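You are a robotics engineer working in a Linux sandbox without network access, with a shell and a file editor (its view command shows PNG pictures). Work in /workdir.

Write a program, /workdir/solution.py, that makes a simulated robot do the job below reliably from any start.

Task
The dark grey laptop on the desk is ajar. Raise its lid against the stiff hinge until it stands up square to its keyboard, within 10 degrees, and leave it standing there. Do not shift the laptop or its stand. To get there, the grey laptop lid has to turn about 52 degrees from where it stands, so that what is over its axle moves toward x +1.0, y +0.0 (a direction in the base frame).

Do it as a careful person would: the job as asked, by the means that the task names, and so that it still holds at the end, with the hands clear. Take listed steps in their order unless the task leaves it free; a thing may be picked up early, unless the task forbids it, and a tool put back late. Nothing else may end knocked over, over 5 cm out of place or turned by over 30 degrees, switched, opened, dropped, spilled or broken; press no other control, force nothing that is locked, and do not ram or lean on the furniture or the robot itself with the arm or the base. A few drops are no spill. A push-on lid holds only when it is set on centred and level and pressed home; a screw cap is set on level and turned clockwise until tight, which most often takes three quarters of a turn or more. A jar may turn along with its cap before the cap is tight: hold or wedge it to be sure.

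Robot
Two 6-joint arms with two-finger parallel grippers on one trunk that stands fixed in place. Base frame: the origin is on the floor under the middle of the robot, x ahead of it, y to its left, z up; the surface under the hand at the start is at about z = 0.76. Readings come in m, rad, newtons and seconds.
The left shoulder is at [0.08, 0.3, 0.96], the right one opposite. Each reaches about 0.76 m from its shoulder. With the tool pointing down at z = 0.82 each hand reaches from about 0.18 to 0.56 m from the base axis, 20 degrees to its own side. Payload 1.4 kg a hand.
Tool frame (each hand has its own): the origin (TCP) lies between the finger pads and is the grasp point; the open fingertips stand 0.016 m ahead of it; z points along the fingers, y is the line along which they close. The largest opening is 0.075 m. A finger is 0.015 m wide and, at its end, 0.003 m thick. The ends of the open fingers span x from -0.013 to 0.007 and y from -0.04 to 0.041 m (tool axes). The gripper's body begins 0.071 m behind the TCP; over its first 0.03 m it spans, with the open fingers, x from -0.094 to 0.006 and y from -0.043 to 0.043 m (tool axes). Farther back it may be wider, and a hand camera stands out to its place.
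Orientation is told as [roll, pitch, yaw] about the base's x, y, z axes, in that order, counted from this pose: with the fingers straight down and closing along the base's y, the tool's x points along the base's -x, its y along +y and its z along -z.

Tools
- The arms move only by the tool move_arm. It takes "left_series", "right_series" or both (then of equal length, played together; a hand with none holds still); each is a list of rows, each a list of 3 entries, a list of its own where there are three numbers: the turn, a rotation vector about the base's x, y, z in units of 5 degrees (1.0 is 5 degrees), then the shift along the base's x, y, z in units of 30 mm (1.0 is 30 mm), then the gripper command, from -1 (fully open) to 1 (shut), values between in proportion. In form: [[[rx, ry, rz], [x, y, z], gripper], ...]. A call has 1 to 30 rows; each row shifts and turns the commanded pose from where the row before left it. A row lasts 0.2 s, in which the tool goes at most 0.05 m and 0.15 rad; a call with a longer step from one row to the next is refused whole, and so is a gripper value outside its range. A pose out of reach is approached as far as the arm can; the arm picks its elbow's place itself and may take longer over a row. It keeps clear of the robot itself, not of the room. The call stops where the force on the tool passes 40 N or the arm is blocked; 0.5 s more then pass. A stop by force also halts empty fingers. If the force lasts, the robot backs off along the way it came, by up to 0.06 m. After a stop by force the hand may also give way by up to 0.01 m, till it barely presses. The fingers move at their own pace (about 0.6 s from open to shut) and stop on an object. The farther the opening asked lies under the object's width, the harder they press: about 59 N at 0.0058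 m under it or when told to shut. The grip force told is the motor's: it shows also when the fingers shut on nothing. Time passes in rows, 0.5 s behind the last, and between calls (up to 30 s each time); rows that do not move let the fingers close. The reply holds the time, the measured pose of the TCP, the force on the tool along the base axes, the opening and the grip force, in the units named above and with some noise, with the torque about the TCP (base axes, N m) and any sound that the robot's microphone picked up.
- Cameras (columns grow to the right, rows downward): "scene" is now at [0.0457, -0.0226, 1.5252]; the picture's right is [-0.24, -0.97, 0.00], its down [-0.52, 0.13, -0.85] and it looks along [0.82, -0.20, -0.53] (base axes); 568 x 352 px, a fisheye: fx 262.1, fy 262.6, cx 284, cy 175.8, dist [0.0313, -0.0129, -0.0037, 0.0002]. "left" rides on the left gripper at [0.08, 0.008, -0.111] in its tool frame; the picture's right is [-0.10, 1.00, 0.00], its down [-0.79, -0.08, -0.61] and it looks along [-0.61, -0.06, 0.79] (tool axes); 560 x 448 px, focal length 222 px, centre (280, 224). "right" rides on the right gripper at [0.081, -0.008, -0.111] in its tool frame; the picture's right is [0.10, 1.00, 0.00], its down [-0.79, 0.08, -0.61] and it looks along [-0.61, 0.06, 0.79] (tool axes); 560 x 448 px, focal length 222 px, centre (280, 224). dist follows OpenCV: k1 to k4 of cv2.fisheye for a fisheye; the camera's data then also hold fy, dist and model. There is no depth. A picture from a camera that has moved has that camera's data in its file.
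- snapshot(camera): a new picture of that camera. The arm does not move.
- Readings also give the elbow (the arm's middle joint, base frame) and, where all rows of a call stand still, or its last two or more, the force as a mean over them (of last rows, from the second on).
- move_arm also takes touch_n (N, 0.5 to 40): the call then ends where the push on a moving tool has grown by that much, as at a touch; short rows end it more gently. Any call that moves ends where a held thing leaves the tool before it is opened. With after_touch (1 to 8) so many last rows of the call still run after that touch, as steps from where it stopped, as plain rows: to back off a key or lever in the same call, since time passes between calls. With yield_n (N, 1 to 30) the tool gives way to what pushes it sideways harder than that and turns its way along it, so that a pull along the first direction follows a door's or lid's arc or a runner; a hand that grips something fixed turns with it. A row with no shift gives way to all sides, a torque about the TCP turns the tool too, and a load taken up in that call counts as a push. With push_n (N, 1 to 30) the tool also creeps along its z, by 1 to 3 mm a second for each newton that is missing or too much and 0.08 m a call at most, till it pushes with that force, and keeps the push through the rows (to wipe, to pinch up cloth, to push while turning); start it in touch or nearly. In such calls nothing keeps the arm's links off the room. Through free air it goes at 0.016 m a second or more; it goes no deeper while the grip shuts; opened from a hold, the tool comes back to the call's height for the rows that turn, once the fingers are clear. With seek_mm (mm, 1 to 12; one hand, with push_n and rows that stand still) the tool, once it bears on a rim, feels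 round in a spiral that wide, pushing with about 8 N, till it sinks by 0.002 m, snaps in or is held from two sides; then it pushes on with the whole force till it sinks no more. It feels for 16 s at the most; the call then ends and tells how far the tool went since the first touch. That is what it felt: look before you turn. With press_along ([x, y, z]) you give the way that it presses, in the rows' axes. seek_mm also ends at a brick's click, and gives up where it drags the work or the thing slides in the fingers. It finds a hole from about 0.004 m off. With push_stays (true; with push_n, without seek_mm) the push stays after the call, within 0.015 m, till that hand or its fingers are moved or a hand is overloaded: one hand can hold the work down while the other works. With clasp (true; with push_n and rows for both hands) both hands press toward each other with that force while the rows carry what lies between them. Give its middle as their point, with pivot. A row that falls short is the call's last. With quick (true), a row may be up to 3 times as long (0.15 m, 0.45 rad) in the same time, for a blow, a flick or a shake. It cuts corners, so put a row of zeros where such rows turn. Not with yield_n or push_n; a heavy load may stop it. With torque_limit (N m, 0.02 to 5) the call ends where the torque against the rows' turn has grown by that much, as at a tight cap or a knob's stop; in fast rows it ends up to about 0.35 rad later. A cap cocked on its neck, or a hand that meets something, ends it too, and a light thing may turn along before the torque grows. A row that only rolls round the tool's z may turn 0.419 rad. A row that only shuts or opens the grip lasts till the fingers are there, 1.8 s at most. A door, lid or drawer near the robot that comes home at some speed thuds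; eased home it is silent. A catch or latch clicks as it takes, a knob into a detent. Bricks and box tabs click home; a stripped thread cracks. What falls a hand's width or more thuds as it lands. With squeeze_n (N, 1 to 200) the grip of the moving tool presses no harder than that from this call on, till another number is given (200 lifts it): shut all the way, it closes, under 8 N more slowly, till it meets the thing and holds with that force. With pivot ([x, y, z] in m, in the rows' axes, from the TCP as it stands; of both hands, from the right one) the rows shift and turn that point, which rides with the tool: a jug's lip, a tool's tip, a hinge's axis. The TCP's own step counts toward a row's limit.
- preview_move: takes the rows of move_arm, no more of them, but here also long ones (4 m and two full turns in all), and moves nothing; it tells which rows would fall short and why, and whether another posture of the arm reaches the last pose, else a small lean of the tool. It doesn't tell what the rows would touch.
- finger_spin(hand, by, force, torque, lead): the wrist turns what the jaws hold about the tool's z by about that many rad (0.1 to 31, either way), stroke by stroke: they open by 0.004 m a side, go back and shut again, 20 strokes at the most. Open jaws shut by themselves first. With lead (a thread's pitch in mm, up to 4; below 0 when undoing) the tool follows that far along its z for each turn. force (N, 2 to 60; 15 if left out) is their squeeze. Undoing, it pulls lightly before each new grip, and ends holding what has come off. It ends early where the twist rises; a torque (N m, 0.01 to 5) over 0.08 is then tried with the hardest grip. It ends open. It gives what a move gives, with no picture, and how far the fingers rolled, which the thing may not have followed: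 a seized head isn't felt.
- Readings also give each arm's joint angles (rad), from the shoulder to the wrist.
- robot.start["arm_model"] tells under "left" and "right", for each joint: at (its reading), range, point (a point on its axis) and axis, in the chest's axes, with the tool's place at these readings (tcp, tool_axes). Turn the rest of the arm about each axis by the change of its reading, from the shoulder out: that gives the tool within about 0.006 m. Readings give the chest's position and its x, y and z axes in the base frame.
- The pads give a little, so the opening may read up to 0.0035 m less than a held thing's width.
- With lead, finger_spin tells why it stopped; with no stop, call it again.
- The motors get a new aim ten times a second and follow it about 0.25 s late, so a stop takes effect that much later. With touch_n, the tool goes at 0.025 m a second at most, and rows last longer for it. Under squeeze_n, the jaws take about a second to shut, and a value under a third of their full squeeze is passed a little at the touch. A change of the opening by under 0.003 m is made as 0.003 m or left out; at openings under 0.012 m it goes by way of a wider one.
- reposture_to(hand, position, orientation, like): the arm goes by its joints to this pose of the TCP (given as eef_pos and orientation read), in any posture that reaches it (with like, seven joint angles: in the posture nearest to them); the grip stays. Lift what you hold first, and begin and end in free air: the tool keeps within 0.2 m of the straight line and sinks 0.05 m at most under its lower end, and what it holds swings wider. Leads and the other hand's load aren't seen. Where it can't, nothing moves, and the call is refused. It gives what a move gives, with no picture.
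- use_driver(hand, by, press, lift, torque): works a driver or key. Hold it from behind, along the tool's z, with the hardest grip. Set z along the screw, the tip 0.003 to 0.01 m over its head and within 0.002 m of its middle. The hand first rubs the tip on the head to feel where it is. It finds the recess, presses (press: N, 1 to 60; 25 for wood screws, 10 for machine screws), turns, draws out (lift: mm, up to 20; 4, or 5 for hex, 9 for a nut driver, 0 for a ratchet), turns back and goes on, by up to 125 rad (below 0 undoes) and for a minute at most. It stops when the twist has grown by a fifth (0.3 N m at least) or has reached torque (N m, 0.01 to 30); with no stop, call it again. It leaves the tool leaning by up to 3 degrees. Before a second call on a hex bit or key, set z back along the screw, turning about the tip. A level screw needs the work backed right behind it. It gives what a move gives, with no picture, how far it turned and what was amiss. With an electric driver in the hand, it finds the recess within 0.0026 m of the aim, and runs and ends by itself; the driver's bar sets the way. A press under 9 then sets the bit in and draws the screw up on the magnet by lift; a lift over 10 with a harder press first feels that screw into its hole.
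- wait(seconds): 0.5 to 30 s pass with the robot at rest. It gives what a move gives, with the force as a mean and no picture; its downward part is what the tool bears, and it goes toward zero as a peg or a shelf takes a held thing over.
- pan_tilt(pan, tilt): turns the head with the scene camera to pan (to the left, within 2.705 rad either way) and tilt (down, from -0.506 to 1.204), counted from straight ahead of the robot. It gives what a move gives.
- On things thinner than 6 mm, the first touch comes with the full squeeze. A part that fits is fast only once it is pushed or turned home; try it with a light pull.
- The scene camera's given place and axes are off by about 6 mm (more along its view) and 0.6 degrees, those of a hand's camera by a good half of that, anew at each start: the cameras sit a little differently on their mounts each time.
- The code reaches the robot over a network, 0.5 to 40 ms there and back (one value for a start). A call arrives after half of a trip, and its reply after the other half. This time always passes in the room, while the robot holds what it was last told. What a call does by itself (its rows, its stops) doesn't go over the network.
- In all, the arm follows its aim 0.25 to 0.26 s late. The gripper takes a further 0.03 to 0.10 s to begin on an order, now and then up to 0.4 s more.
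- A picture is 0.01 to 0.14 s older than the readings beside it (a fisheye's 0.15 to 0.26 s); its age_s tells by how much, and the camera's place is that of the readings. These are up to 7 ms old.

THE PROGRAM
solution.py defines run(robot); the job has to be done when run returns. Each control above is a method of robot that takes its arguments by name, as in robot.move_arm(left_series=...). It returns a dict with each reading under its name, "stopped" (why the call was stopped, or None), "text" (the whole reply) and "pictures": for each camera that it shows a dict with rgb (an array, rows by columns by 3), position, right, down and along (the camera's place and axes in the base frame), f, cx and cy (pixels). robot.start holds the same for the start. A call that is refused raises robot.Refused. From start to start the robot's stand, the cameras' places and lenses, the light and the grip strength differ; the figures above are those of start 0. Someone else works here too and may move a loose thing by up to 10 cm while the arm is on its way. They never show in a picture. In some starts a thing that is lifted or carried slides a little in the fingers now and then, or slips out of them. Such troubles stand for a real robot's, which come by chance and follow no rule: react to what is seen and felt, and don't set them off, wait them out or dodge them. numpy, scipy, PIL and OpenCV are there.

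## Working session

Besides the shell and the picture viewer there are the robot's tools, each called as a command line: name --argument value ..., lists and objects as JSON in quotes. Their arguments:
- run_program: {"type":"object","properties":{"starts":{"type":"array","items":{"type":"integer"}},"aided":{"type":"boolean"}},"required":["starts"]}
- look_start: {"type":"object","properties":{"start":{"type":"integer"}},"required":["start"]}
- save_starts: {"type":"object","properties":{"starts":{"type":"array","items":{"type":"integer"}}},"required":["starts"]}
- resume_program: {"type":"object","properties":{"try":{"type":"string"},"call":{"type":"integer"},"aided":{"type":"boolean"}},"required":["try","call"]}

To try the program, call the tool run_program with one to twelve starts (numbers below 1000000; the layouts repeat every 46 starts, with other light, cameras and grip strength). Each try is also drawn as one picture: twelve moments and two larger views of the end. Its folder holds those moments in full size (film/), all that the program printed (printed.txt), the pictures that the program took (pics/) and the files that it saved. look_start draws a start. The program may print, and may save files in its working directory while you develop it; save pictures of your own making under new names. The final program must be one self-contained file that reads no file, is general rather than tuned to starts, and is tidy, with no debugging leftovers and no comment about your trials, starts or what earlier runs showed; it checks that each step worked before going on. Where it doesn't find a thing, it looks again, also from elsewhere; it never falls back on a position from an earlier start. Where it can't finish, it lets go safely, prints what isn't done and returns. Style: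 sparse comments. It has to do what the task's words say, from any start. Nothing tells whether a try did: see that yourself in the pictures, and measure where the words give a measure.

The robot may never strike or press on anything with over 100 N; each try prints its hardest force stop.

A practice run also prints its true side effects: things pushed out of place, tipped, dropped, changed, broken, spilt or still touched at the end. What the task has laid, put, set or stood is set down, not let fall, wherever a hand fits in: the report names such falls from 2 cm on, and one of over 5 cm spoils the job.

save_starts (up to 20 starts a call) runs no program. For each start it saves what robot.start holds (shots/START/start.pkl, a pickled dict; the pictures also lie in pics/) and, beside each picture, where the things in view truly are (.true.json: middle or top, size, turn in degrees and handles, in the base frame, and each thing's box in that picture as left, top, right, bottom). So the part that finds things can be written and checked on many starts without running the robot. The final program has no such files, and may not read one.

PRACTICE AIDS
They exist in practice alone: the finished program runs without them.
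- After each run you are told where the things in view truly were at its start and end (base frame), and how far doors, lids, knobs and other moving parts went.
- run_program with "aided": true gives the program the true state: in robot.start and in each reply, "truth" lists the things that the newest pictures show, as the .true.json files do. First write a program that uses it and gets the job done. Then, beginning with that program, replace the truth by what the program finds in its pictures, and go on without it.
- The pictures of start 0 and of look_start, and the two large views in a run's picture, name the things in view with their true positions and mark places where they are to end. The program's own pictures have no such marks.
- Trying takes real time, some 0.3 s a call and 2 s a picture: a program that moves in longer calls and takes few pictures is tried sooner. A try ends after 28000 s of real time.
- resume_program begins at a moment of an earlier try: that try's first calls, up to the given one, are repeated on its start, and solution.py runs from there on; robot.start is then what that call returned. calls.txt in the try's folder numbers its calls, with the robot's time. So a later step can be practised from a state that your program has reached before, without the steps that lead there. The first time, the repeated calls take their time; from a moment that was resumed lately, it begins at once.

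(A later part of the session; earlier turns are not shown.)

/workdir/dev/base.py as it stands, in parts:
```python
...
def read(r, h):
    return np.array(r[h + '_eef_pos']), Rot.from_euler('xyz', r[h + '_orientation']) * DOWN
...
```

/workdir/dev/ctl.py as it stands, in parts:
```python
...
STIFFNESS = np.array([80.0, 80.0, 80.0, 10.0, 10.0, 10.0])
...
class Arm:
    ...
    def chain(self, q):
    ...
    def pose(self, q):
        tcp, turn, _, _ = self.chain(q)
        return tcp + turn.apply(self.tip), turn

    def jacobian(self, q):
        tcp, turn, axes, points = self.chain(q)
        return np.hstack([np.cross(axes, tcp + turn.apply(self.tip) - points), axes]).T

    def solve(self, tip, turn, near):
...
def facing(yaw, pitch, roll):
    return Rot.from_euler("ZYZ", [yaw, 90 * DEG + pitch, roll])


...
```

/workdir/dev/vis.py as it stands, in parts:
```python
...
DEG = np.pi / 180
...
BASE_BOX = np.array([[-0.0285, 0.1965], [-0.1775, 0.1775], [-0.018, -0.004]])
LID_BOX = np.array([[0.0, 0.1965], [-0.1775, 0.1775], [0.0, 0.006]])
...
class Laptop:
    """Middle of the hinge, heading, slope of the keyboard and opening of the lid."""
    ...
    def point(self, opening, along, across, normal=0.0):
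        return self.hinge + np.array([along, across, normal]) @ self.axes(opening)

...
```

View /tmp/m.png

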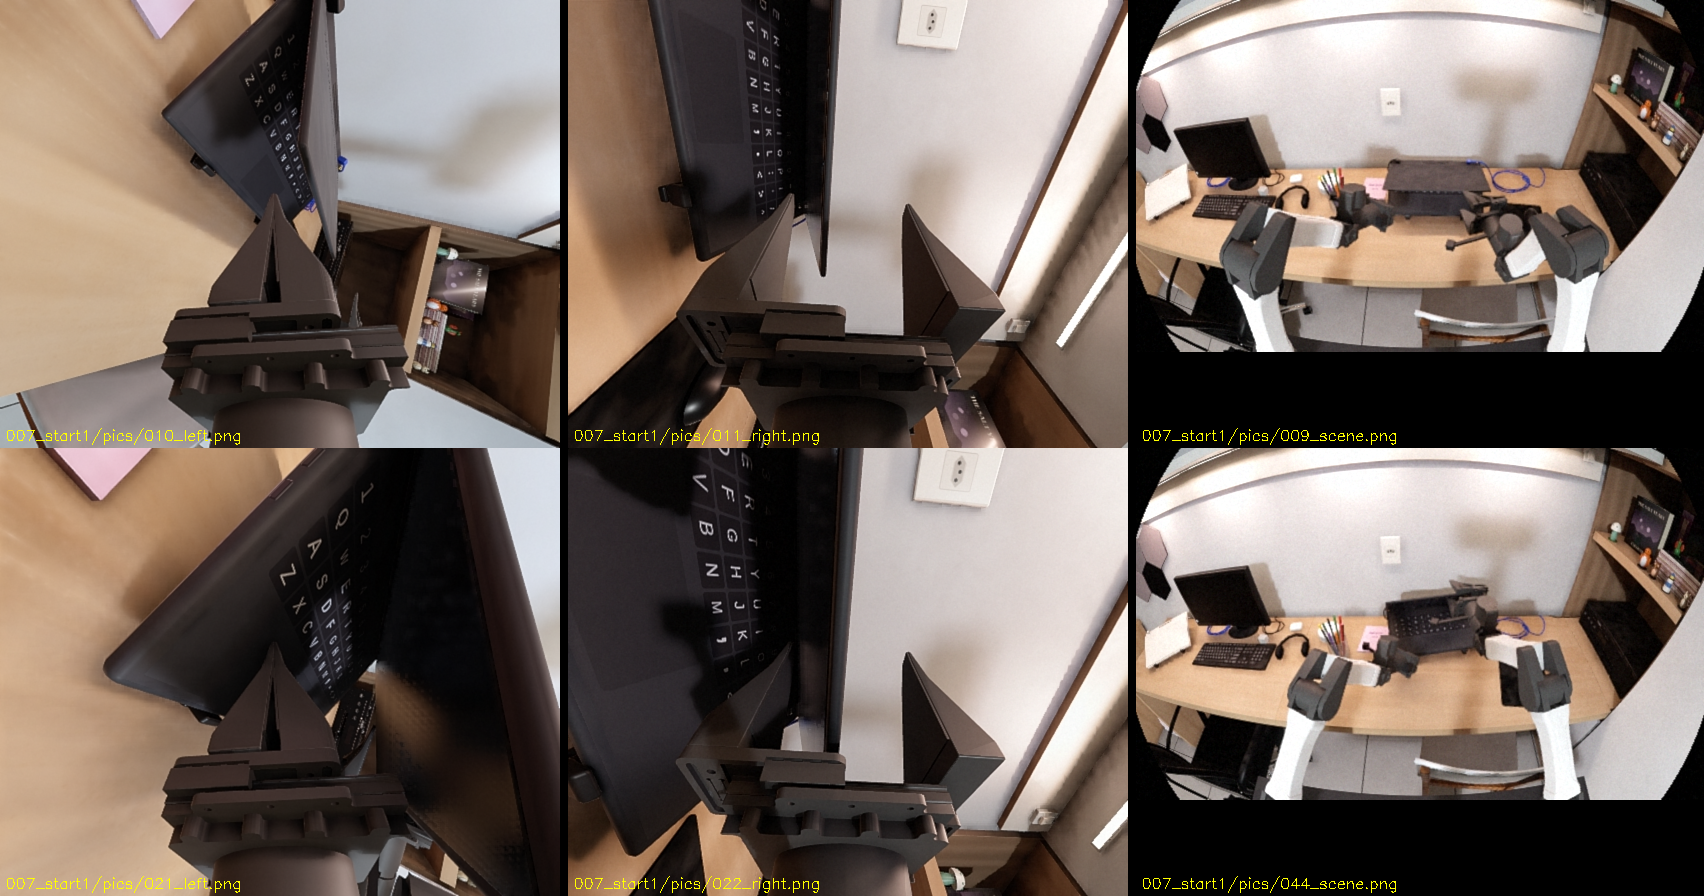

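View /workdir/runs/007_start1/film.png

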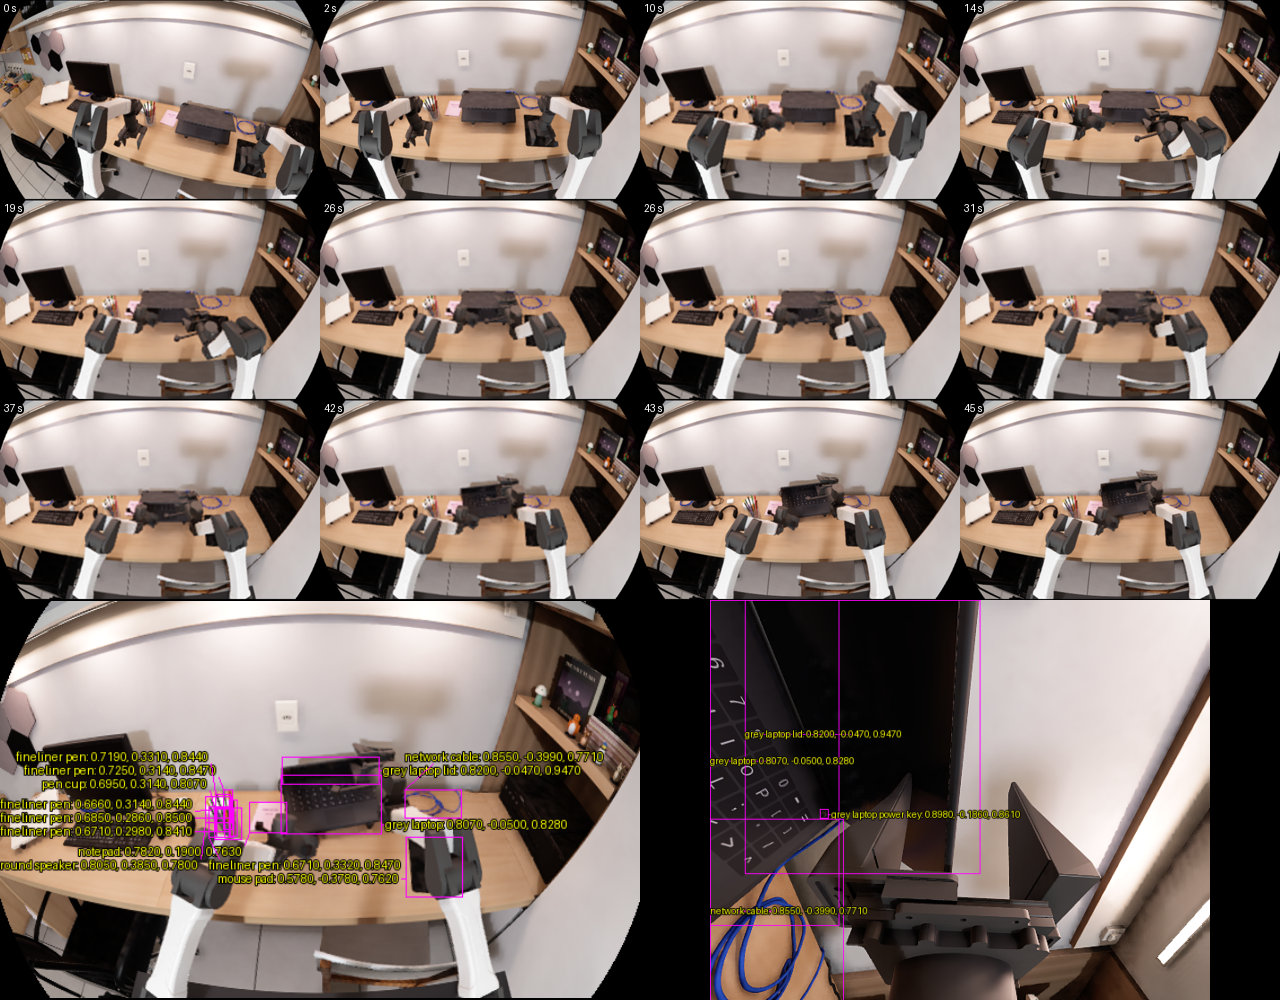

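```bash
cd /workdir; cat > dev/post.py <<'EOF'
import sys,pickle,types,numpy as np
exec(open('/workdir/dev/vis.py').read()+open('/workdir/dev/ctl.py').read())
np.set_printoptions(precision=3,suppress=True,linewidth=200)
S=pickle.load(open('/workdir/shots/1/start.pkl','rb'))
R=types.SimpleNamespace(start=S)
A={h:Arm(R,h) for h in('left','right')}
print(A['left'].joint_points,A['left'].limits.T, A['left'].home_tcp)
def cloud(arm,q,w):
    tcp,turn,axes,pts=arm.chain(q); P=[]
    for s in(-1,1):
        for t in np.linspace(0,1,8):
            for x in np.linspace(-0.013-0.05*t,0.007,3):
                for y in (0,0.003+0.028*t): P.append((x,s*(w/2+y),0.016-0.087*t,0))
    for x in np.linspace(-.094,.006,6):
        for y in np.linspace(-.048,.048,6):
            for z in(-.071,-.086,-.101): P.append((x,y,z,0))
    for z in np.linspace(-.11,-.17,5): P.append((-.044,0,z,.035))
    P.append((.08,0,-.111,.025)); P.append((.04,0,-.125,.012))
    P=np.array(P); W=np.c_[tcp+turn.apply(P[:,:3]),P[:,3]]
    ex=[np.r_[pts[4]+k*axes[4],.035] for k in(-.06,-.03,0,.03,.06)]+[np.r_[pts[3],.045]]+[np.r_[p,.035] for p in np.linspace(pts[2],pts[3],6)]
    return np.vstack([W,ex])
def boxdist(C,L,axes,box):
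    l=(C[:,:3]-L.hinge)@axes.T; d=np.maximum(np.maximum(box[:,0]-l,l-box[:,1]),0); return (np.linalg.norm(d,axis=1)-C[:,3]).min()
def dist(a,b): return (np.linalg.norm(a[:,None,:3]-b[None,:,:3],axis=2)-a[:,None,3]-b[None,:,3]).min()
if __name__=='__main__':
  for y in(-0.059,-0.009):
    L=Laptop(.811,y,.87,-.03,23*DEG,38*DEG); h,l=A['left'],A['right']
    h.tip=np.array([0,0,.016]); l.tip=np.array([0,l.side*.0375,.016])
    LC={}
    for o in(38,50,60,75,90):
        ql=l.solve(L.point(o*DEG,.183,-.02),facing(15*DEG,-(3+.15*(o-38))*DEG,90*DEG),l.home); LC[o]=cloud(l,ql,.075)
    print('y',y,ql)
    for roll in(90,-90):
      for yaw in(22,33):
        for p in(24,35,45,55,60,65):
            try:q=h.solve(L.point(0,.16,.08),facing(-yaw*DEG,p*DEG,roll*DEG),h.home)
            except Trouble: print(roll,yaw,p,'no');continue
            J=h.jacobian(q)[2]; C=cloud(h,q,0)
            print(roll,yaw,p,q.round(2),'err %.3f'%np.linalg.norm(h.pose(q)[0]-L.point(0,.16,.08)),'Pmax %.1f'%(0.32/np.abs(J/STIFFNESS).max()),'lid',np.array([boxdist(C,L,L.axes(o*DEG),LID_BOX) for o in(38,50,60)]),'hand',np.array([dist(C,c) for c in LC.values()]))
EOF
python3 dev/post.py
```

```text
[[0.06  0.3   0.919]
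 [0.08  0.3   0.96 ]
 [0.198 0.3   1.196]
 [0.441 0.301 1.127]
 [0.481 0.301 1.053]
 [0.442 0.301 1.017]] [[-2.583 -1.536  0.035 -1.536  0.035 -2.059]
 [ 3.019  2.059  3.054  1.536  3.107  2.059]] [0.399 0.3   0.886]
y -0.059 [ 0.254  0.88   1.343 -0.84   1.563  1.572]
90 22 24 [ 0.53  1.08  1.49 -0.57  1.7  -1.51] err 0.000 Pmax 14.2 lid [0.036 0.074 0.092] hand [0.01  0.004 0.007 0.026 0.056]
90 22 35 [ 0.52  1.05  1.34 -0.2   1.68 -1.49] err 0.000 Pmax 15.8 lid [0.017 0.049 0.06 ] hand [ 0.013  0.008  0.002 -0.     0.02 ]
90 22 45 [ 0.52  1.09  1.1   0.17  1.66 -1.48] err 0.000 Pmax 18.4 lid [0.002 0.029 0.032] hand [ 0.015  0.014  0.01  -0.003 -0.005]
90 22 55 [ 0.51  1.26  0.64  0.63  1.64 -1.47] err 0.000 Pmax 22.8 lid [-0.016  0.014  0.005] hand [ 0.013  0.015  0.007  0.009 -0.007]
90 22 60 [ 0.51  1.28  0.6   0.67  1.62 -1.48] err 0.000 Pmax 23.1 lid [-0.017  0.013  0.003] hand [ 0.013  0.018  0.009  0.012 -0.005]
90 22 65 [ 0.5   1.27  0.6   0.68  1.61 -1.5 ] err 0.001 Pmax 23.1 lid [-0.017  0.013  0.002] hand [ 0.015  0.02   0.011  0.014 -0.003]
90 33 24 [ 0.46  1.05  1.55 -0.61  1.47 -1.62] err 0.000 Pmax 13.4 lid [0.033 0.066 0.085] hand [0.044 0.039 0.039 0.051 0.074]
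90 33 35 [ 0.47  1.02  1.41 -0.24  1.48 -1.63] err 0.000 Pmax 15.0 lid [0.015 0.044 0.054] hand [0.042 0.037 0.031 0.027 0.04 ]
90 33 45 [ 0.47  1.05  1.18  0.13  1.5  -1.65] err 0.000 Pmax 17.3 lid [0.    0.026 0.027] hand [0.038 0.037 0.032 0.019 0.015]
90 33 55 [ 0.48  1.19  0.79  0.56  1.51 -1.65] err 0.000 Pmax 21.2 lid [-0.016  0.013  0.003] hand [0.026 0.033 0.027 0.023 0.007]
90 33 60 [ 0.48  1.27  0.6   0.71  1.52 -1.66] err 0.000 Pmax 22.8 lid [-0.019  0.009 -0.003] hand [0.023 0.033 0.023 0.025 0.008]
90 33 65 [ 0.48  1.27  0.6   0.72  1.52 -1.67] err 0.000 Pmax 22.8 lid [-0.02   0.008 -0.003] hand [0.023 0.033 0.023 0.024 0.008]
-90 22 24 [ 0.35  1.06  1.52 -0.6   1.54  1.56] err 0.000 Pmax 13.8 lid [0.026 0.041 0.059] hand [0.051 0.076 0.097 0.099 0.11 ]
-90 22 35 [ 0.35  1.03  1.38 -0.22  1.54  1.55] err 0.000 Pmax 15.3 lid [0.006 0.019 0.026] hand [0.037 0.059 0.077 0.088 0.088]
-90 22 45 [0.35 1.07 1.14 0.15 1.55 1.55] err 0.000 Pmax 17.8 lid [ 0.     0.005 -0.   ] hand [0.033 0.048 0.063 0.086 0.077]
-90 22 55 [0.35 1.22 0.72 0.59 1.55 1.55] err 0.000 Pmax 22.0 lid [-0.021 -0.004 -0.014] hand [0.035 0.04  0.05  0.073 0.077]
-90 22 60 [0.36 1.27 0.6  0.69 1.56 1.56] err 0.000 Pmax 22.9 lid [-0.024 -0.006 -0.017] hand [0.032 0.037 0.046 0.071 0.077]
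-90 22 65 [0.36 1.27 0.6  0.7  1.57 1.57] err 0.001 Pmax 23.0 lid [-0.023 -0.006 -0.017] hand [0.031 0.036 0.045 0.071 0.075]
-90 33 24 [ 0.29  1.1   1.43 -0.53  1.31  1.45] err 0.000 Pmax 14.9 lid [0.022 0.02  0.038] hand [0.059 0.084 0.104 0.128 0.132]
-90 33 35 [ 0.3   1.08  1.28 -0.15  1.35  1.41] err 0.000 Pmax 16.7 lid [0.001 0.001 0.004] hand [0.044 0.064 0.083 0.11  0.113]
-90 33 45 [0.31 1.13 1.02 0.23 1.38 1.38] err 0.000 Pmax 19.5 lid [-0.011 -0.01  -0.017] hand [0.036 0.052 0.067 0.091 0.103]
-90 33 55 [0.32 1.29 0.6  0.64 1.43 1.37] err 0.000 Pmax 23.4 lid [-0.028 -0.015 -0.026] hand [0.035 0.045 0.057 0.077 0.098]
-90 33 60 [0.33 1.28 0.6  0.65 1.46 1.39] err 0.000 Pmax 23.3 lid [-0.026 -0.013 -0.023] hand [0.035 0.045 0.056 0.076 0.093]
-90 33 65 [0.34 1.28 0.6  0.66 1.49 1.4 ] err 0.001 Pmax 23.2 lid [-0.026 -0.011 -0.021] hand [0.035 0.045 0.056 0.076 0.088]
y -0.009 [ 0.343  0.94   1.23  -0.788  1.651  1.555]
90 22 24 [ 0.44  1.01  1.64 -0.66  1.62 -1.55] err 0.000 Pmax 13.8 lid [0.036 0.072 0.091] hand [0.012 0.008 0.01  0.028 0.057]
90 22 35 [ 0.43  0.97  1.5  -0.29  1.61 -1.54] err 0.000 Pmax 15.4 lid [0.017 0.048 0.058] hand [0.015 0.012 0.006 0.004 0.022]
90 22 45 [ 0.43  0.99  1.29  0.07  1.61 -1.54] err 0.000 Pmax 17.9 lid [0.002 0.028 0.029] hand [ 0.015  0.016  0.014  0.002 -0.002]
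90 22 55 [ 0.43  1.1   0.96  0.47  1.6  -1.53] err 0.000 Pmax 22.1 lid [-0.016  0.013  0.003] hand [ 0.013  0.012  0.004  0.012 -0.003]
90 22 60 [ 0.43  1.21  0.69  0.72  1.59 -1.53] err 0.000 Pmax 25.4 lid [-0.024  0.006 -0.008] hand [ 0.01   0.017  0.001 -0.001  0.005]
90 22 65 [ 0.43  1.25  0.6   0.79  1.58 -1.54] err 0.000 Pmax 26.3 lid [-0.025  0.005 -0.01 ] hand [ 0.01   0.019  0.003 -0.003  0.006]
90 33 24 [ 0.37  1.    1.67 -0.67  1.38 -1.66] err 0.000 Pmax 13.4 lid [0.033 0.064 0.083] hand [0.047 0.043 0.043 0.054 0.076]
90 33 35 [ 0.38  0.95  1.54 -0.3   1.41 -1.69] err 0.000 Pmax 14.9 lid [0.015 0.041 0.052] hand [0.044 0.041 0.036 0.032 0.043]
90 33 45 [ 0.38  0.97  1.34  0.06  1.44 -1.71] err 0.000 Pmax 17.1 lid [0.    0.024 0.025] hand [0.038 0.039 0.036 0.025 0.02 ]
90 33 55 [ 0.39  1.06  1.03  0.45  1.47 -1.72] err 0.000 Pmax 20.9 lid [-0.016  0.011  0.001] hand [0.026 0.03  0.024 0.028 0.013]
90 33 60 [ 0.4   1.16  0.79  0.67  1.48 -1.73] err 0.000 Pmax 23.9 lid [-0.021  0.005 -0.009] hand [0.019 0.031 0.018 0.016 0.016]
90 33 65 [ 0.4   1.25  0.6   0.83  1.5  -1.73] err 0.000 Pmax 26.0 lid [-0.022  0.    -0.013] hand [0.015 0.029 0.017 0.009 0.016]
-90 22 24 [ 0.25  1.02  1.62 -0.65  1.45  1.52] err 0.000 Pmax 14.1 lid [0.026 0.04  0.058] hand [0.051 0.076 0.097 0.103 0.113]
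-90 22 35 [ 0.26  0.98  1.48 -0.27  1.47  1.5 ] err 0.000 Pmax 15.7 lid [0.006 0.018 0.025] hand [0.037 0.059 0.077 0.093 0.093]
-90 22 45 [0.26 1.01 1.27 0.09 1.49 1.49] err 0.000 Pmax 18.3 lid [ 0.     0.004 -0.002] hand [0.033 0.048 0.063 0.086 0.083]
-90 22 55 [0.27 1.12 0.93 0.49 1.5  1.48] err 0.000 Pmax 22.7 lid [-0.021 -0.005 -0.015] hand [0.035 0.04  0.05  0.073 0.084]
-90 22 60 [0.27 1.24 0.63 0.75 1.51 1.47] err 0.000 Pmax 26.1 lid [-0.031 -0.011 -0.026] hand [0.03  0.034 0.043 0.068 0.078]
-90 22 65 [0.28 1.25 0.6  0.78 1.53 1.49] err 0.000 Pmax 26.4 lid [-0.031 -0.011 -0.026] hand [0.027 0.032 0.041 0.065 0.075]
-90 33 24 [ 0.2   1.06  1.51 -0.56  1.22  1.41] err 0.000 Pmax 15.6 lid [0.021 0.019 0.037] hand [0.059 0.084 0.104 0.132 0.136]
-90 33 35 [ 0.21  1.03  1.37 -0.18  1.27  1.35] err 0.000 Pmax 17.5 lid [ 0.001 -0.     0.002] hand [0.044 0.064 0.083 0.11  0.118]
-90 33 45 [0.22 1.07 1.14 0.18 1.32 1.31] err 0.000 Pmax 20.5 lid [-0.011 -0.012 -0.02 ] hand [0.036 0.052 0.067 0.091 0.109]
-90 33 55 [0.24 1.21 0.74 0.61 1.38 1.29] err 0.000 Pmax 25.6 lid [-0.031 -0.018 -0.031] hand [0.036 0.045 0.056 0.075 0.096]
-90 33 60 [0.25 1.27 0.6  0.73 1.41 1.3 ] err 0.000 Pmax 27.0 lid [-0.032 -0.016 -0.03 ] hand [0.037 0.045 0.054 0.072 0.09 ]
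-90 33 65 [0.26 1.26 0.6  0.74 1.45 1.31] err 0.000 Pmax 26.8 lid [-0.031 -0.014 -0.028] hand [0.037 0.045 0.054 0.072 0.085]
```

```bash
cd /workdir; python3 - <<'EOF'
import json
for s in (0,1):
  for t in json.load(open(f'/workdir/shots/{s}/pics/000_scene.true.json'))['things']: print({k:v for k,v in t.items() if k!='box'})
EOF
cat > dev/post2.py <<'EOF'
exec(open('/workdir/dev/post.py').read().split("if __name__")[0])
for y,hn,ln in((-0.059,'left','right'),(0.041,'right','left')):
    L=Laptop(.811,y,.87,-.03,23*DEG,38*DEG); h,l=A[hn],A[ln]; s=h.side
    h.tip=np.array([0,0,.016]); l.tip=np.array([0,l.side*.0375,.016])
    LC={}
    for o in(38,50,60,75,90):
        ql=l.solve(L.point(o*DEG,.183,-.01*s),facing(s*15*DEG,-(3+.15*(o-38))*DEG,s*90*DEG),l.home); LC[o]=cloud(l,ql,.075)
    print('y',y,ql)
    for lat in (.09,):
     for roll in(75,90,105):
      for yaw in(50,60,70,80,90):
        for p in(18,24,30):
            at=L.point(0,.16,lat*s)
            try:q=h.solve(at,facing(-s*yaw*DEG,p*DEG,s*roll*DEG),h.home)
            except Trouble: print(roll,yaw,p,'no');continue
            J=h.jacobian(q)[2]; C=cloud(h,q,0); far=np.linalg.norm(C[:,:3]-at,axis=1)>.06
            cup=(np.linalg.norm(C[:,:2]-[.695,y+.37],axis=1)-C[:,3]).min()-.055
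            print(roll,yaw,p,q.round(2),'e %.0f'%((h.pose(q)[1]*facing(-s*yaw*DEG,p*DEG,s*roll*DEG).inv()).magnitude()/DEG),'J',J[3:].round(2),'Pmax %.1f'%(0.32/np.abs(J/STIFFNESS).max()),'lid %.3f'%min([boxdist(C,L,L.axes(o*DEG),LID_BOX) for o in(38,45,50,55,60,70)]),'base %.3f'%boxdist(C[far],L,L.axes(0),BASE_BOX),'zmin %.3f'%(C[:,2]-C[:,3])[far].min(),'cup %.3f'%cup,'hand %.3f'%min([dist(C,c) for c in LC.values()]))
EOF
python3 dev/post2.py
```

```text
{'name': 'grey laptop lid', 'centre': [0.718, 0.044, 0.898], 'handles': [[0.625, 0.047, 0.923]], 'moves': 'turns', 'axis': [0.03, 1.0, 0.0], 'pivot': [0.811, 0.041, 0.87], 'now': 38.0, 'shut_open': [0.0, 100.0]}
{'name': 'mouse pad', 'centre': [0.578, -0.278, 0.762], 'size': [0.184, 0.256, 0.004], 'yaw': -98.0, 'tilt': 0, 'foot_top_z': [0.76, 0.764]}
{'name': 'computer mouse', 'centre': [0.615, -0.317, 0.781], 'size': [0.062, 0.102, 0.034], 'yaw': -100.0, 'tilt': 0, 'foot_top_z': [0.764, 0.798]}
{'name': 'fineliner pen', 'centre': [0.666, 0.414, 0.844], 'size': [0.009, 0.007, 0.156], 'yaw': 179.0, 'tilt': 8, 'foot_top_z': [0.766, 0.922]}
{'name': 'fineliner pen', 'centre': [0.685, 0.386, 0.85], 'size': [0.009, 0.007, 0.168], 'yaw': -109.0, 'tilt': 9, 'foot_top_z': [0.766, 0.933]}
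{'name': 'fineliner pen', 'centre': [0.671, 0.432, 0.847], 'size': [0.009, 0.007, 0.162], 'yaw': 143.0, 'tilt': 9, 'foot_top_z': [0.766, 0.927]}
{'name': 'fineliner pen', 'centre': [0.686, 0.443, 0.85], 'size': [0.009, 0.007, 0.168], 'yaw': 107.0, 'tilt': 9, 'foot_top_z': [0.766, 0.933]}
{'name': 'pen cup', 'centre': [0.695, 0.414, 0.807], 'size': [0.08, 0.08, 0.095], 'yaw': -90.0, 'tilt': 0, 'foot_top_z': [0.76, 0.855]}
{'name': 'fineliner pen', 'centre': [0.719, 0.396, 0.85], 'size': [0.009, 0.007, 0.168], 'yaw': -37.0, 'tilt': 9, 'foot_top_z': [0.766, 0.933]}
{'name': 'fineliner pen', 'centre': [0.704, 0.441, 0.841], 'size': [0.009, 0.007, 0.15], 'yaw': 71.0, 'tilt': 8, 'foot_top_z': [0.766, 0.916]}
{'name': 'fineliner pen', 'centre': [0.725, 0.414, 0.847], 'size': [0.009, 0.007, 0.162], 'yaw': -1.0, 'tilt': 9, 'foot_top_z': [0.766, 0.927]}
{'name': 'fineliner pen', 'centre': [0.719, 0.431, 0.844], 'size': [0.009, 0.007, 0.156], 'yaw': 35.0, 'tilt': 8, 'foot_top_z': [0.766, 0.922]}
{'name': 'notepad', 'centre': [0.782, 0.29, 0.763], 'size': [0.105, 0.148, 0.007], 'yaw': -96.0, 'tilt': 0, 'foot_top_z': [0.76, 0.767]}
{'name': 'grey laptop', 'centre': [0.738, 0.043, 0.827], 'size': [0.355, 0.225, 0.014], 'yaw': -92.0, 'tilt': 23, 'foot_top_z': [0.777, 0.878]}
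{'name': 'laptop stand', 'centre': [0.728, 0.044, 0.809], 'size': [0.222, 0.208, 0.098], 'yaw': -92.0, 'tilt': 0, 'foot_top_z': [0.76, 0.858]}
{'name': 'grey laptop power key', 'centre': [0.792, -0.111, 0.86], 'handles': [[0.791, -0.111, 0.862]], 'moves': 'slides', 'axis': [0.39, -0.01, -0.92], 'now': -0.0, 'shut_open': [0.0, 0.002]}
{'name': 'grey laptop lid', 'centre': [0.718, -0.056, 0.898], 'handles': [[0.625, -0.053, 0.923]], 'moves': 'turns', 'axis': [0.03, 1.0, 0.0], 'pivot': [0.811, -0.059, 0.87], 'now': 38.0, 'shut_open': [0.0, 100.0]}
{'name': 'mouse pad', 'centre': [0.578, -0.378, 0.762], 'size': [0.184, 0.256, 0.004], 'yaw': -98.0, 'tilt': 0, 'foot_top_z': [0.76, 0.764]}
{'name': 'computer mouse', 'centre': [0.615, -0.417, 0.781], 'size': [0.062, 0.102, 0.034], 'yaw': -100.0, 'tilt': 0, 'foot_top_z': [0.764, 0.798]}
{'name': 'fineliner pen', 'centre': [0.666, 0.314, 0.844], 'size': [0.009, 0.007, 0.156], 'yaw': 179.0, 'tilt': 8, 'foot_top_z': [0.766, 0.922]}
{'name': 'fineliner pen', 'centre': [0.671, 0.298, 0.841], 'size': [0.009, 0.007, 0.15], 'yaw': -145.0, 'tilt': 8, 'foot_top_z': [0.766, 0.916]}
{'name': 'fineliner pen', 'centre': [0.671, 0.332, 0.847], 'size': [0.009, 0.007, 0.162], 'yaw': 143.0, 'tilt': 9, 'foot_top_z': [0.766, 0.927]}
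{'name': 'fineliner pen', 'centre': [0.685, 0.286, 0.85], 'size': [0.009, 0.007, 0.168], 'yaw': -109.0, 'tilt': 9, 'foot_top_z': [0.766, 0.933]}
{'name': 'pen cup', 'centre': [0.695, 0.314, 0.807], 'size': [0.08, 0.08, 0.095], 'yaw': -90.0, 'tilt': 0, 'foot_top_z': [0.76, 0.855]}
{'name': 'fineliner pen', 'centre': [0.719, 0.331, 0.844], 'size': [0.009, 0.007, 0.156], 'yaw': 35.0, 'tilt': 8, 'foot_top_z': [0.766, 0.922]}
{'name': 'fineliner pen', 'centre': [0.725, 0.314, 0.847], 'size': [0.009, 0.007, 0.162], 'yaw': -1.0, 'tilt': 9, 'foot_top_z': [0.766, 0.927]}
{'name': 'headset', 'centre': [0.731, 0.53, 0.781], 'size': [0.159, 0.139, 0.042], 'yaw': -80.0, 'tilt': 0, 'foot_top_z': [0.76, 0.802]}
{'name': 'grey laptop power key', 'centre': [0.792, -0.211, 0.86], 'handles': [[0.791, -0.211, 0.862]], 'moves': 'slides', 'axis': [0.39, -0.01, -0.92], 'now': -0.0, 'shut_open': [0.0, 0.002]}
{'name': 'notepad', 'centre': [0.782, 0.19, 0.763], 'size': [0.105, 0.148, 0.007], 'yaw': -96.0, 'tilt': 0, 'foot_top_z': [0.76, 0.767]}
{'name': 'grey laptop', 'centre': [0.738, -0.057, 0.827], 'size': [0.355, 0.225, 0.014], 'yaw': -92.0, 'tilt': 23, 'foot_top_z': [0.777, 0.878]}
{'name': 'laptop stand', 'centre': [0.728, -0.056, 0.809], 'size': [0.222, 0.208, 0.098], 'yaw': -92.0, 'tilt': 0, 'foot_top_z': [0.76, 0.858]}
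{'name': 'round speaker', 'centre': [0.805, 0.385, 0.78], 'size': [0.098, 0.098, 0.04], 'yaw': -90.0, 'tilt': 0, 'foot_top_z': [0.76, 0.8]}
[[0.06  0.3   0.919]
 [0.08  0.3   0.96 ]
 [0.198 0.3   1.196]
 [0.441 0.301 1.127]
 [0.481 0.301 1.053]
 [0.442 0.301 1.017]] [[-2.583 -1.536  0.035 -1.536  0.035 -2.059]
 [ 3.019  2.059  3.054  1.536  3.107  2.059]] [0.399 0.3   0.886]
y -0.059 [ 0.272  0.891  1.321 -0.83   1.581  1.569]
75 50 18 [ 0.34  1.07  1.56 -0.7   1.06 -1.49] e 0 J [-0.24 -0.02 -0.04] Pmax 13.5 lid 0.036 base 0.018 zmin 0.789 cup 0.058 hand 0.077
75 50 24 [ 0.34  1.03  1.52 -0.5   1.09 -1.54] e 0 J [-0.23 -0.02 -0.04] Pmax 14.1 lid 0.025 base 0.024 zmin 0.799 cup 0.060 hand 0.073
75 50 30 [ 0.35  1.01  1.44 -0.29  1.13 -1.59] e 0 J [-0.21 -0.02 -0.04] Pmax 14.9 lid 0.015 base 0.030 zmin 0.809 cup 0.062 hand 0.071
75 60 18 [ 0.28  1.1   1.48 -0.58  0.85 -1.6 ] e 0 J [-0.22 -0.04 -0.04] Pmax 14.6 lid 0.026 base 0.014 zmin 0.789 cup 0.049 hand 0.090
75 60 24 [ 0.29  1.06  1.43 -0.37  0.89 -1.68] e 0 J [-0.21 -0.04 -0.04] Pmax 15.2 lid 0.014 base 0.020 zmin 0.799 cup 0.051 hand 0.086
75 60 30 [ 0.3   1.04  1.35 -0.16  0.94 -1.74] e 0 J [-0.2  -0.04 -0.04] Pmax 16.1 lid 0.004 base 0.027 zmin 0.809 cup 0.055 hand 0.083
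75 70 18 [ 0.23  1.15  1.33 -0.37  0.65 -1.75] e 0 J [-0.19 -0.06 -0.04] Pmax 16.6 lid 0.015 base 0.010 zmin 0.789 cup 0.050 hand 0.103
75 70 24 [ 0.24  1.12  1.27 -0.14  0.71 -1.85] e 0 J [-0.18 -0.07 -0.04] Pmax 17.4 lid 0.002 base 0.015 zmin 0.799 cup 0.052 hand 0.097
75 70 30 [ 0.26  1.11  1.18  0.07  0.78 -1.93] e 0 J [-0.17 -0.07 -0.04] Pmax 18.4 lid -0.011 base 0.023 zmin 0.809 cup 0.056 hand 0.092
75 80 18 [ 0.19  1.24  1.08 -0.01  0.48 -1.98] e 0 J [-0.16 -0.1  -0.04] Pmax 20.6 lid 0.023 base 0.006 zmin 0.789 cup 0.043 hand 0.118
75 80 24 [ 0.21  1.21  1.06  0.12  0.57 -2.03] e 2 J [-0.15 -0.1  -0.04] Pmax 20.6 lid 0.014 base 0.009 zmin 0.797 cup 0.053 hand 0.110
75 80 30 [ 0.23  1.18  1.05  0.2   0.66 -2.03] e 5 J [-0.16 -0.09 -0.04] Pmax 20.4 lid 0.001 base 0.017 zmin 0.806 cup 0.059 hand 0.102
75 90 18 [ 0.17  1.33  0.93  0.08  0.35 -2.03] e 7 J [-0.14 -0.11 -0.04] Pmax 23.1 lid 0.028 base 0.000 zmin 0.782 cup 0.029 hand 0.132
75 90 24 [ 0.19  1.27  0.99  0.12  0.45 -2.03] e 10 J [-0.15 -0.11 -0.04] Pmax 22.0 lid 0.021 base 0.005 zmin 0.789 cup 0.039 hand 0.122
75 90 30 [ 0.21  1.22  1.01  0.18  0.55 -2.03] e 14 J [-0.15 -0.1  -0.04] Pmax 21.3 lid 0.014 base 0.010 zmin 0.798 cup 0.052 hand 0.112
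90 50 18 [ 0.33  1.09  1.58 -0.74  1.06 -1.75] e 0 J [-0.24 -0.02 -0.04] Pmax 13.3 lid 0.036 base 0.017 zmin 0.789 cup 0.059 hand 0.075
90 50 24 [ 0.34  1.05  1.54 -0.54  1.09 -1.81] e 0 J [-0.23 -0.02 -0.04] Pmax 13.8 lid 0.025 base 0.023 zmin 0.799 cup 0.062 hand 0.068
90 50 30 [ 0.35  1.02  1.48 -0.34  1.12 -1.85] e 0 J [-0.22 -0.02 -0.04] Pmax 14.5 lid 0.014 base 0.029 zmin 0.809 cup 0.065 hand 0.063
90 60 18 [ 0.28  1.12  1.49 -0.62  0.85 -1.86] e 0 J [-0.22 -0.04 -0.04] Pmax 14.4 lid 0.026 base 0.013 zmin 0.789 cup 0.052 hand 0.089
90 60 24 [ 0.29  1.07  1.45 -0.4   0.89 -1.94] e 0 J [-0.21 -0.04 -0.04] Pmax 15.0 lid 0.014 base 0.018 zmin 0.799 cup 0.056 hand 0.083
90 60 30 [ 0.3   1.05  1.39 -0.2   0.94 -2.01] e 0 J [-0.2  -0.05 -0.04] Pmax 15.7 lid 0.003 base 0.025 zmin 0.809 cup 0.061 hand 0.077
90 70 18 [ 0.23  1.16  1.35 -0.4   0.65 -2.01] e 0 J [-0.19 -0.06 -0.04] Pmax 16.4 lid 0.017 base 0.005 zmin 0.789 cup 0.055 hand 0.104
90 70 24 [ 0.24  1.12  1.34 -0.29  0.72 -2.03] e 3 J [-0.19 -0.06 -0.04] Pmax 16.4 lid 0.008 base 0.008 zmin 0.796 cup 0.056 hand 0.096
90 70 30 [ 0.26  1.09  1.33 -0.18  0.8  -2.03] e 7 J [-0.19 -0.06 -0.04] Pmax 16.6 lid -0.000 base 0.016 zmin 0.803 cup 0.058 hand 0.088
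90 80 18 [ 0.19  1.25  1.22 -0.35  0.48 -2.03] e 6 J [-0.18 -0.07 -0.04] Pmax 18.2 lid 0.029 base 0.001 zmin 0.781 cup 0.047 hand 0.120
90 80 24 [ 0.21  1.2   1.26 -0.29  0.56 -2.03] e 10 J [-0.18 -0.07 -0.04] Pmax 17.7 lid 0.020 base 0.006 zmin 0.787 cup 0.056 hand 0.111
90 80 30 [ 0.23  1.15  1.28 -0.21  0.65 -2.03] e 14 J [-0.18 -0.07 -0.04] Pmax 17.4 lid 0.010 base 0.007 zmin 0.794 cup 0.057 hand 0.101
90 90 18 [ 0.16  1.36  1.05 -0.32  0.31 -2.03] e 12 J [-0.15 -0.08 -0.04] Pmax 20.7 lid 0.040 base 0.000 zmin 0.773 cup 0.028 hand 0.139
90 90 24 [ 0.18  1.3   1.12 -0.3   0.39 -2.03] e 16 J [-0.16 -0.08 -0.04] Pmax 19.7 lid 0.036 base 0.000 zmin 0.777 cup 0.036 hand 0.130
90 90 30 no
105 50 18 [ 0.33  1.12  1.58 -0.77  1.06 -2.02] e 0 J [-0.24 -0.02 -0.04] Pmax 13.2 lid 0.040 base 0.017 zmin 0.767 cup 0.065 hand 0.088
105 50 24 [ 0.34  1.07  1.56 -0.6   1.09 -2.03] e 2 J [-0.24 -0.02 -0.04] Pmax 13.5 lid 0.031 base 0.023 zmin 0.779 cup 0.068 hand 0.077
105 50 30 [ 0.35  1.03  1.52 -0.43  1.14 -2.03] e 4 J [-0.23 -0.02 -0.04] Pmax 14.0 lid 0.021 base 0.028 zmin 0.791 cup 0.071 hand 0.067
105 60 18 [ 0.27  1.16  1.51 -0.74  0.85 -2.03] e 4 J [-0.23 -0.03 -0.04] Pmax 14.0 lid 0.031 base 0.007 zmin 0.766 cup 0.056 hand 0.100
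105 60 24 [ 0.29  1.11  1.51 -0.61  0.9  -2.03] e 8 J [-0.23 -0.04 -0.04] Pmax 14.1 lid 0.026 base 0.012 zmin 0.777 cup 0.058 hand 0.091
105 60 30 [ 0.3   1.07  1.5  -0.46  0.96 -2.03] e 11 J [-0.22 -0.04 -0.04] Pmax 14.4 lid 0.020 base 0.019 zmin 0.789 cup 0.062 hand 0.081
105 70 18 [ 0.23  1.24  1.4  -0.72  0.65 -2.03] e 9 J [-0.21 -0.04 -0.04] Pmax 15.3 lid 0.031 base 0.003 zmin 0.762 cup 0.053 hand 0.115
105 70 24 [ 0.24  1.19  1.42 -0.63  0.7  -2.03] e 13 J [-0.21 -0.05 -0.04] Pmax 15.1 lid 0.025 base 0.004 zmin 0.771 cup 0.054 hand 0.106
105 70 30 [ 0.26  1.13  1.44 -0.52  0.77 -2.03] e 17 J [-0.21 -0.05 -0.04] Pmax 15.1 lid 0.019 base 0.006 zmin 0.782 cup 0.056 hand 0.096
105 80 18 [ 0.19  1.35  1.22 -0.7   0.44 -2.03] e 12 J [-0.18 -0.04 -0.04] Pmax 17.4 lid 0.039 base 0.000 zmin 0.755 cup 0.052 hand 0.136
105 80 24 [ 0.2   1.3   1.27 -0.65  0.49 -2.03] e 18 J [-0.19 -0.05 -0.04] Pmax 16.9 lid 0.034 base 0.000 zmin 0.761 cup 0.057 hand 0.128
105 80 30 no
105 90 18 no
105 90 24 no
105 90 30 no
y 0.041 [ 0.296  0.909  1.287 -0.815  1.605  1.564]
75 50 18 [ 0.32  1.05  1.61 -0.73  1.05 -1.5 ] e 0 J [-0.24 -0.02 -0.04] Pmax 13.6 lid 0.034 base 0.017 zmin 0.789 cup 0.393 hand 0.074
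75 50 24 [ 0.33  1.01  1.57 -0.53  1.08 -1.55] e 0 J [-0.23 -0.02 -0.04] Pmax 14.1 lid 0.023 base 0.023 zmin 0.799 cup 0.393 hand 0.070
75 50 30 [ 0.34  0.98  1.5  -0.32  1.12 -1.6 ] e 0 J [-0.21 -0.02 -0.04] Pmax 14.9 lid 0.013 base 0.029 zmin 0.809 cup 0.392 hand 0.067
75 60 18 [ 0.26  1.08  1.53 -0.6   0.84 -1.61] e 0 J [-0.22 -0.04 -0.04] Pmax 14.7 lid 0.022 base 0.013 zmin 0.789 cup 0.395 hand 0.087
75 60 24 [ 0.28  1.04  1.48 -0.39  0.88 -1.69] e 0 J [-0.21 -0.04 -0.04] Pmax 15.3 lid 0.010 base 0.019 zmin 0.799 cup 0.394 hand 0.083
75 60 30 [ 0.29  1.02  1.4  -0.18  0.93 -1.75] e 0 J [-0.2  -0.05 -0.04] Pmax 16.2 lid -0.001 base 0.025 zmin 0.809 cup 0.394 hand 0.079
75 70 18 [ 0.22  1.12  1.38 -0.39  0.64 -1.76] e 0 J [-0.19 -0.06 -0.04] Pmax 16.8 lid 0.015 base 0.006 zmin 0.789 cup 0.397 hand 0.100
75 70 24 [ 0.23  1.09  1.32 -0.16  0.7  -1.87] e 0 J [-0.18 -0.07 -0.04] Pmax 17.6 lid 0.002 base 0.012 zmin 0.799 cup 0.396 hand 0.094
75 70 30 [ 0.24  1.08  1.24  0.05  0.77 -1.95] e 0 J [-0.17 -0.07 -0.04] Pmax 18.6 lid -0.011 base 0.021 zmin 0.809 cup 0.396 hand 0.089
75 80 18 [ 0.18  1.21  1.14 -0.02  0.47 -2.01] e 0 J [-0.15 -0.1  -0.04] Pmax 21.0 lid 0.022 base 0.004 zmin 0.789 cup 0.399 hand 0.116
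75 80 24 [ 0.2   1.17  1.14  0.08  0.56 -2.03] e 3 J [-0.15 -0.1  -0.04] Pmax 20.7 lid 0.015 base 0.009 zmin 0.797 cup 0.398 hand 0.107
75 80 30 [ 0.22  1.14  1.13  0.16  0.66 -2.03] e 6 J [-0.16 -0.09 -0.04] Pmax 20.5 lid 0.002 base 0.015 zmin 0.805 cup 0.397 hand 0.098
75 90 18 [ 0.16  1.29  1.01  0.03  0.34 -2.03] e 7 J [-0.14 -0.11 -0.04] Pmax 23.2 lid 0.028 base 0.000 zmin 0.781 cup 0.400 hand 0.130
75 90 24 [ 0.17  1.23  1.07  0.07  0.44 -2.03] e 11 J [-0.14 -0.11 -0.04] Pmax 22.1 lid 0.020 base 0.003 zmin 0.789 cup 0.399 hand 0.119
75 90 30 [ 0.19  1.18  1.1   0.13  0.55 -2.03] e 14 J [-0.15 -0.1  -0.04] Pmax 21.4 lid 0.013 base 0.009 zmin 0.797 cup 0.398 hand 0.109
90 50 18 [ 0.32  1.07  1.63 -0.76  1.05 -1.76] e 0 J [-0.24 -0.02 -0.04] Pmax 13.3 lid 0.034 base 0.015 zmin 0.789 cup 0.394 hand 0.074
90 50 24 [ 0.33  1.02  1.59 -0.56  1.08 -1.81] e 0 J [-0.23 -0.02 -0.04] Pmax 13.9 lid 0.023 base 0.022 zmin 0.799 cup 0.393 hand 0.066
90 50 30 [ 0.34  0.99  1.53 -0.36  1.11 -1.86] e 0 J [-0.22 -0.02 -0.04] Pmax 14.6 lid 0.013 base 0.028 zmin 0.809 cup 0.393 hand 0.060
90 60 18 [ 0.26  1.1   1.54 -0.64  0.83 -1.87] e 0 J [-0.22 -0.04 -0.04] Pmax 14.5 lid 0.022 base 0.009 zmin 0.789 cup 0.395 hand 0.087
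90 60 24 [ 0.27  1.05  1.5  -0.42  0.88 -1.95] e 0 J [-0.21 -0.05 -0.04] Pmax 15.1 lid 0.010 base 0.014 zmin 0.799 cup 0.395 hand 0.081
90 60 30 [ 0.28  1.02  1.44 -0.22  0.93 -2.02] e 0 J [-0.2  -0.05 -0.04] Pmax 15.8 lid -0.001 base 0.022 zmin 0.809 cup 0.395 hand 0.075
90 70 18 [ 0.21  1.14  1.4  -0.42  0.63 -2.03] e 0 J [-0.19 -0.06 -0.04] Pmax 16.6 lid 0.017 base 0.007 zmin 0.789 cup 0.398 hand 0.102
90 70 24 [ 0.23  1.1   1.4  -0.32  0.71 -2.03] e 4 J [-0.19 -0.06 -0.04] Pmax 16.5 lid 0.009 base 0.008 zmin 0.795 cup 0.397 hand 0.093
90 70 30 [ 0.25  1.06  1.39 -0.21  0.79 -2.03] e 7 J [-0.19 -0.06 -0.04] Pmax 16.6 lid -0.001 base 0.014 zmin 0.803 cup 0.396 hand 0.085
90 80 18 [ 0.18  1.22  1.28 -0.39  0.47 -2.03] e 6 J [-0.17 -0.07 -0.04] Pmax 18.4 lid 0.031 base 0.000 zmin 0.781 cup 0.399 hand 0.118
90 80 24 [ 0.19  1.17  1.32 -0.33  0.55 -2.03] e 11 J [-0.18 -0.07 -0.04] Pmax 17.8 lid 0.023 base 0.004 zmin 0.786 cup 0.398 hand 0.109
90 80 30 [ 0.21  1.12  1.34 -0.25  0.64 -2.03] e 15 J [-0.18 -0.07 -0.04] Pmax 17.5 lid 0.012 base 0.007 zmin 0.793 cup 0.397 hand 0.099
90 90 18 [ 0.15  1.33  1.12 -0.37  0.3  -2.03] e 12 J [-0.15 -0.08 -0.04] Pmax 20.9 lid 0.039 base 0.000 zmin 0.772 cup 0.401 hand 0.138
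90 90 24 [ 0.16  1.28  1.19 -0.35  0.37 -2.03] e 17 J [-0.16 -0.08 -0.04] Pmax 19.8 lid 0.036 base 0.000 zmin 0.777 cup 0.400 hand 0.128
90 90 30 no
105 50 18 [ 0.31  1.1   1.63 -0.79  1.04 -2.02] e 0 J [-0.24 -0.02 -0.04] Pmax 13.2 lid 0.037 base 0.014 zmin 0.767 cup 0.394 hand 0.087
105 50 24 [ 0.32  1.05  1.61 -0.63  1.08 -2.03] e 2 J [-0.24 -0.02 -0.04] Pmax 13.6 lid 0.029 base 0.019 zmin 0.779 cup 0.394 hand 0.076
105 50 30 [ 0.34  1.01  1.58 -0.46  1.13 -2.03] e 5 J [-0.23 -0.02 -0.04] Pmax 14.0 lid 0.019 base 0.027 zmin 0.791 cup 0.394 hand 0.065
105 60 18 [ 0.26  1.15  1.56 -0.77  0.84 -2.03] e 4 J [-0.23 -0.03 -0.04] Pmax 14.1 lid 0.029 base 0.005 zmin 0.766 cup 0.396 hand 0.098
105 60 24 [ 0.27  1.09  1.56 -0.64  0.89 -2.03] e 8 J [-0.23 -0.04 -0.04] Pmax 14.2 lid 0.023 base 0.007 zmin 0.777 cup 0.395 hand 0.089
105 60 30 [ 0.29  1.05  1.55 -0.5   0.95 -2.03] e 11 J [-0.22 -0.04 -0.04] Pmax 14.4 lid 0.016 base 0.015 zmin 0.788 cup 0.395 hand 0.079
105 70 18 [ 0.21  1.22  1.45 -0.76  0.63 -2.03] e 9 J [-0.21 -0.04 -0.04] Pmax 15.4 lid 0.031 base 0.001 zmin 0.762 cup 0.398 hand 0.115
105 70 24 [ 0.22  1.17  1.48 -0.67  0.69 -2.03] e 13 J [-0.21 -0.05 -0.04] Pmax 15.2 lid 0.024 base 0.005 zmin 0.771 cup 0.397 hand 0.105
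105 70 30 [ 0.24  1.11  1.49 -0.56  0.76 -2.03] e 18 J [-0.21 -0.05 -0.04] Pmax 15.1 lid 0.017 base 0.005 zmin 0.781 cup 0.396 hand 0.095
105 80 18 [ 0.17  1.33  1.28 -0.73  0.42 -2.03] e 13 J [-0.18 -0.04 -0.04] Pmax 17.5 lid 0.041 base 0.000 zmin 0.754 cup 0.400 hand 0.136
105 80 24 [ 0.18  1.28  1.33 -0.69  0.48 -2.03] e 18 J [-0.19 -0.05 -0.04] Pmax 17.0 lid 0.036 base 0.000 zmin 0.761 cup 0.399 hand 0.127
105 80 30 no
105 90 18 no
105 90 24 no
105 90 30 no
```

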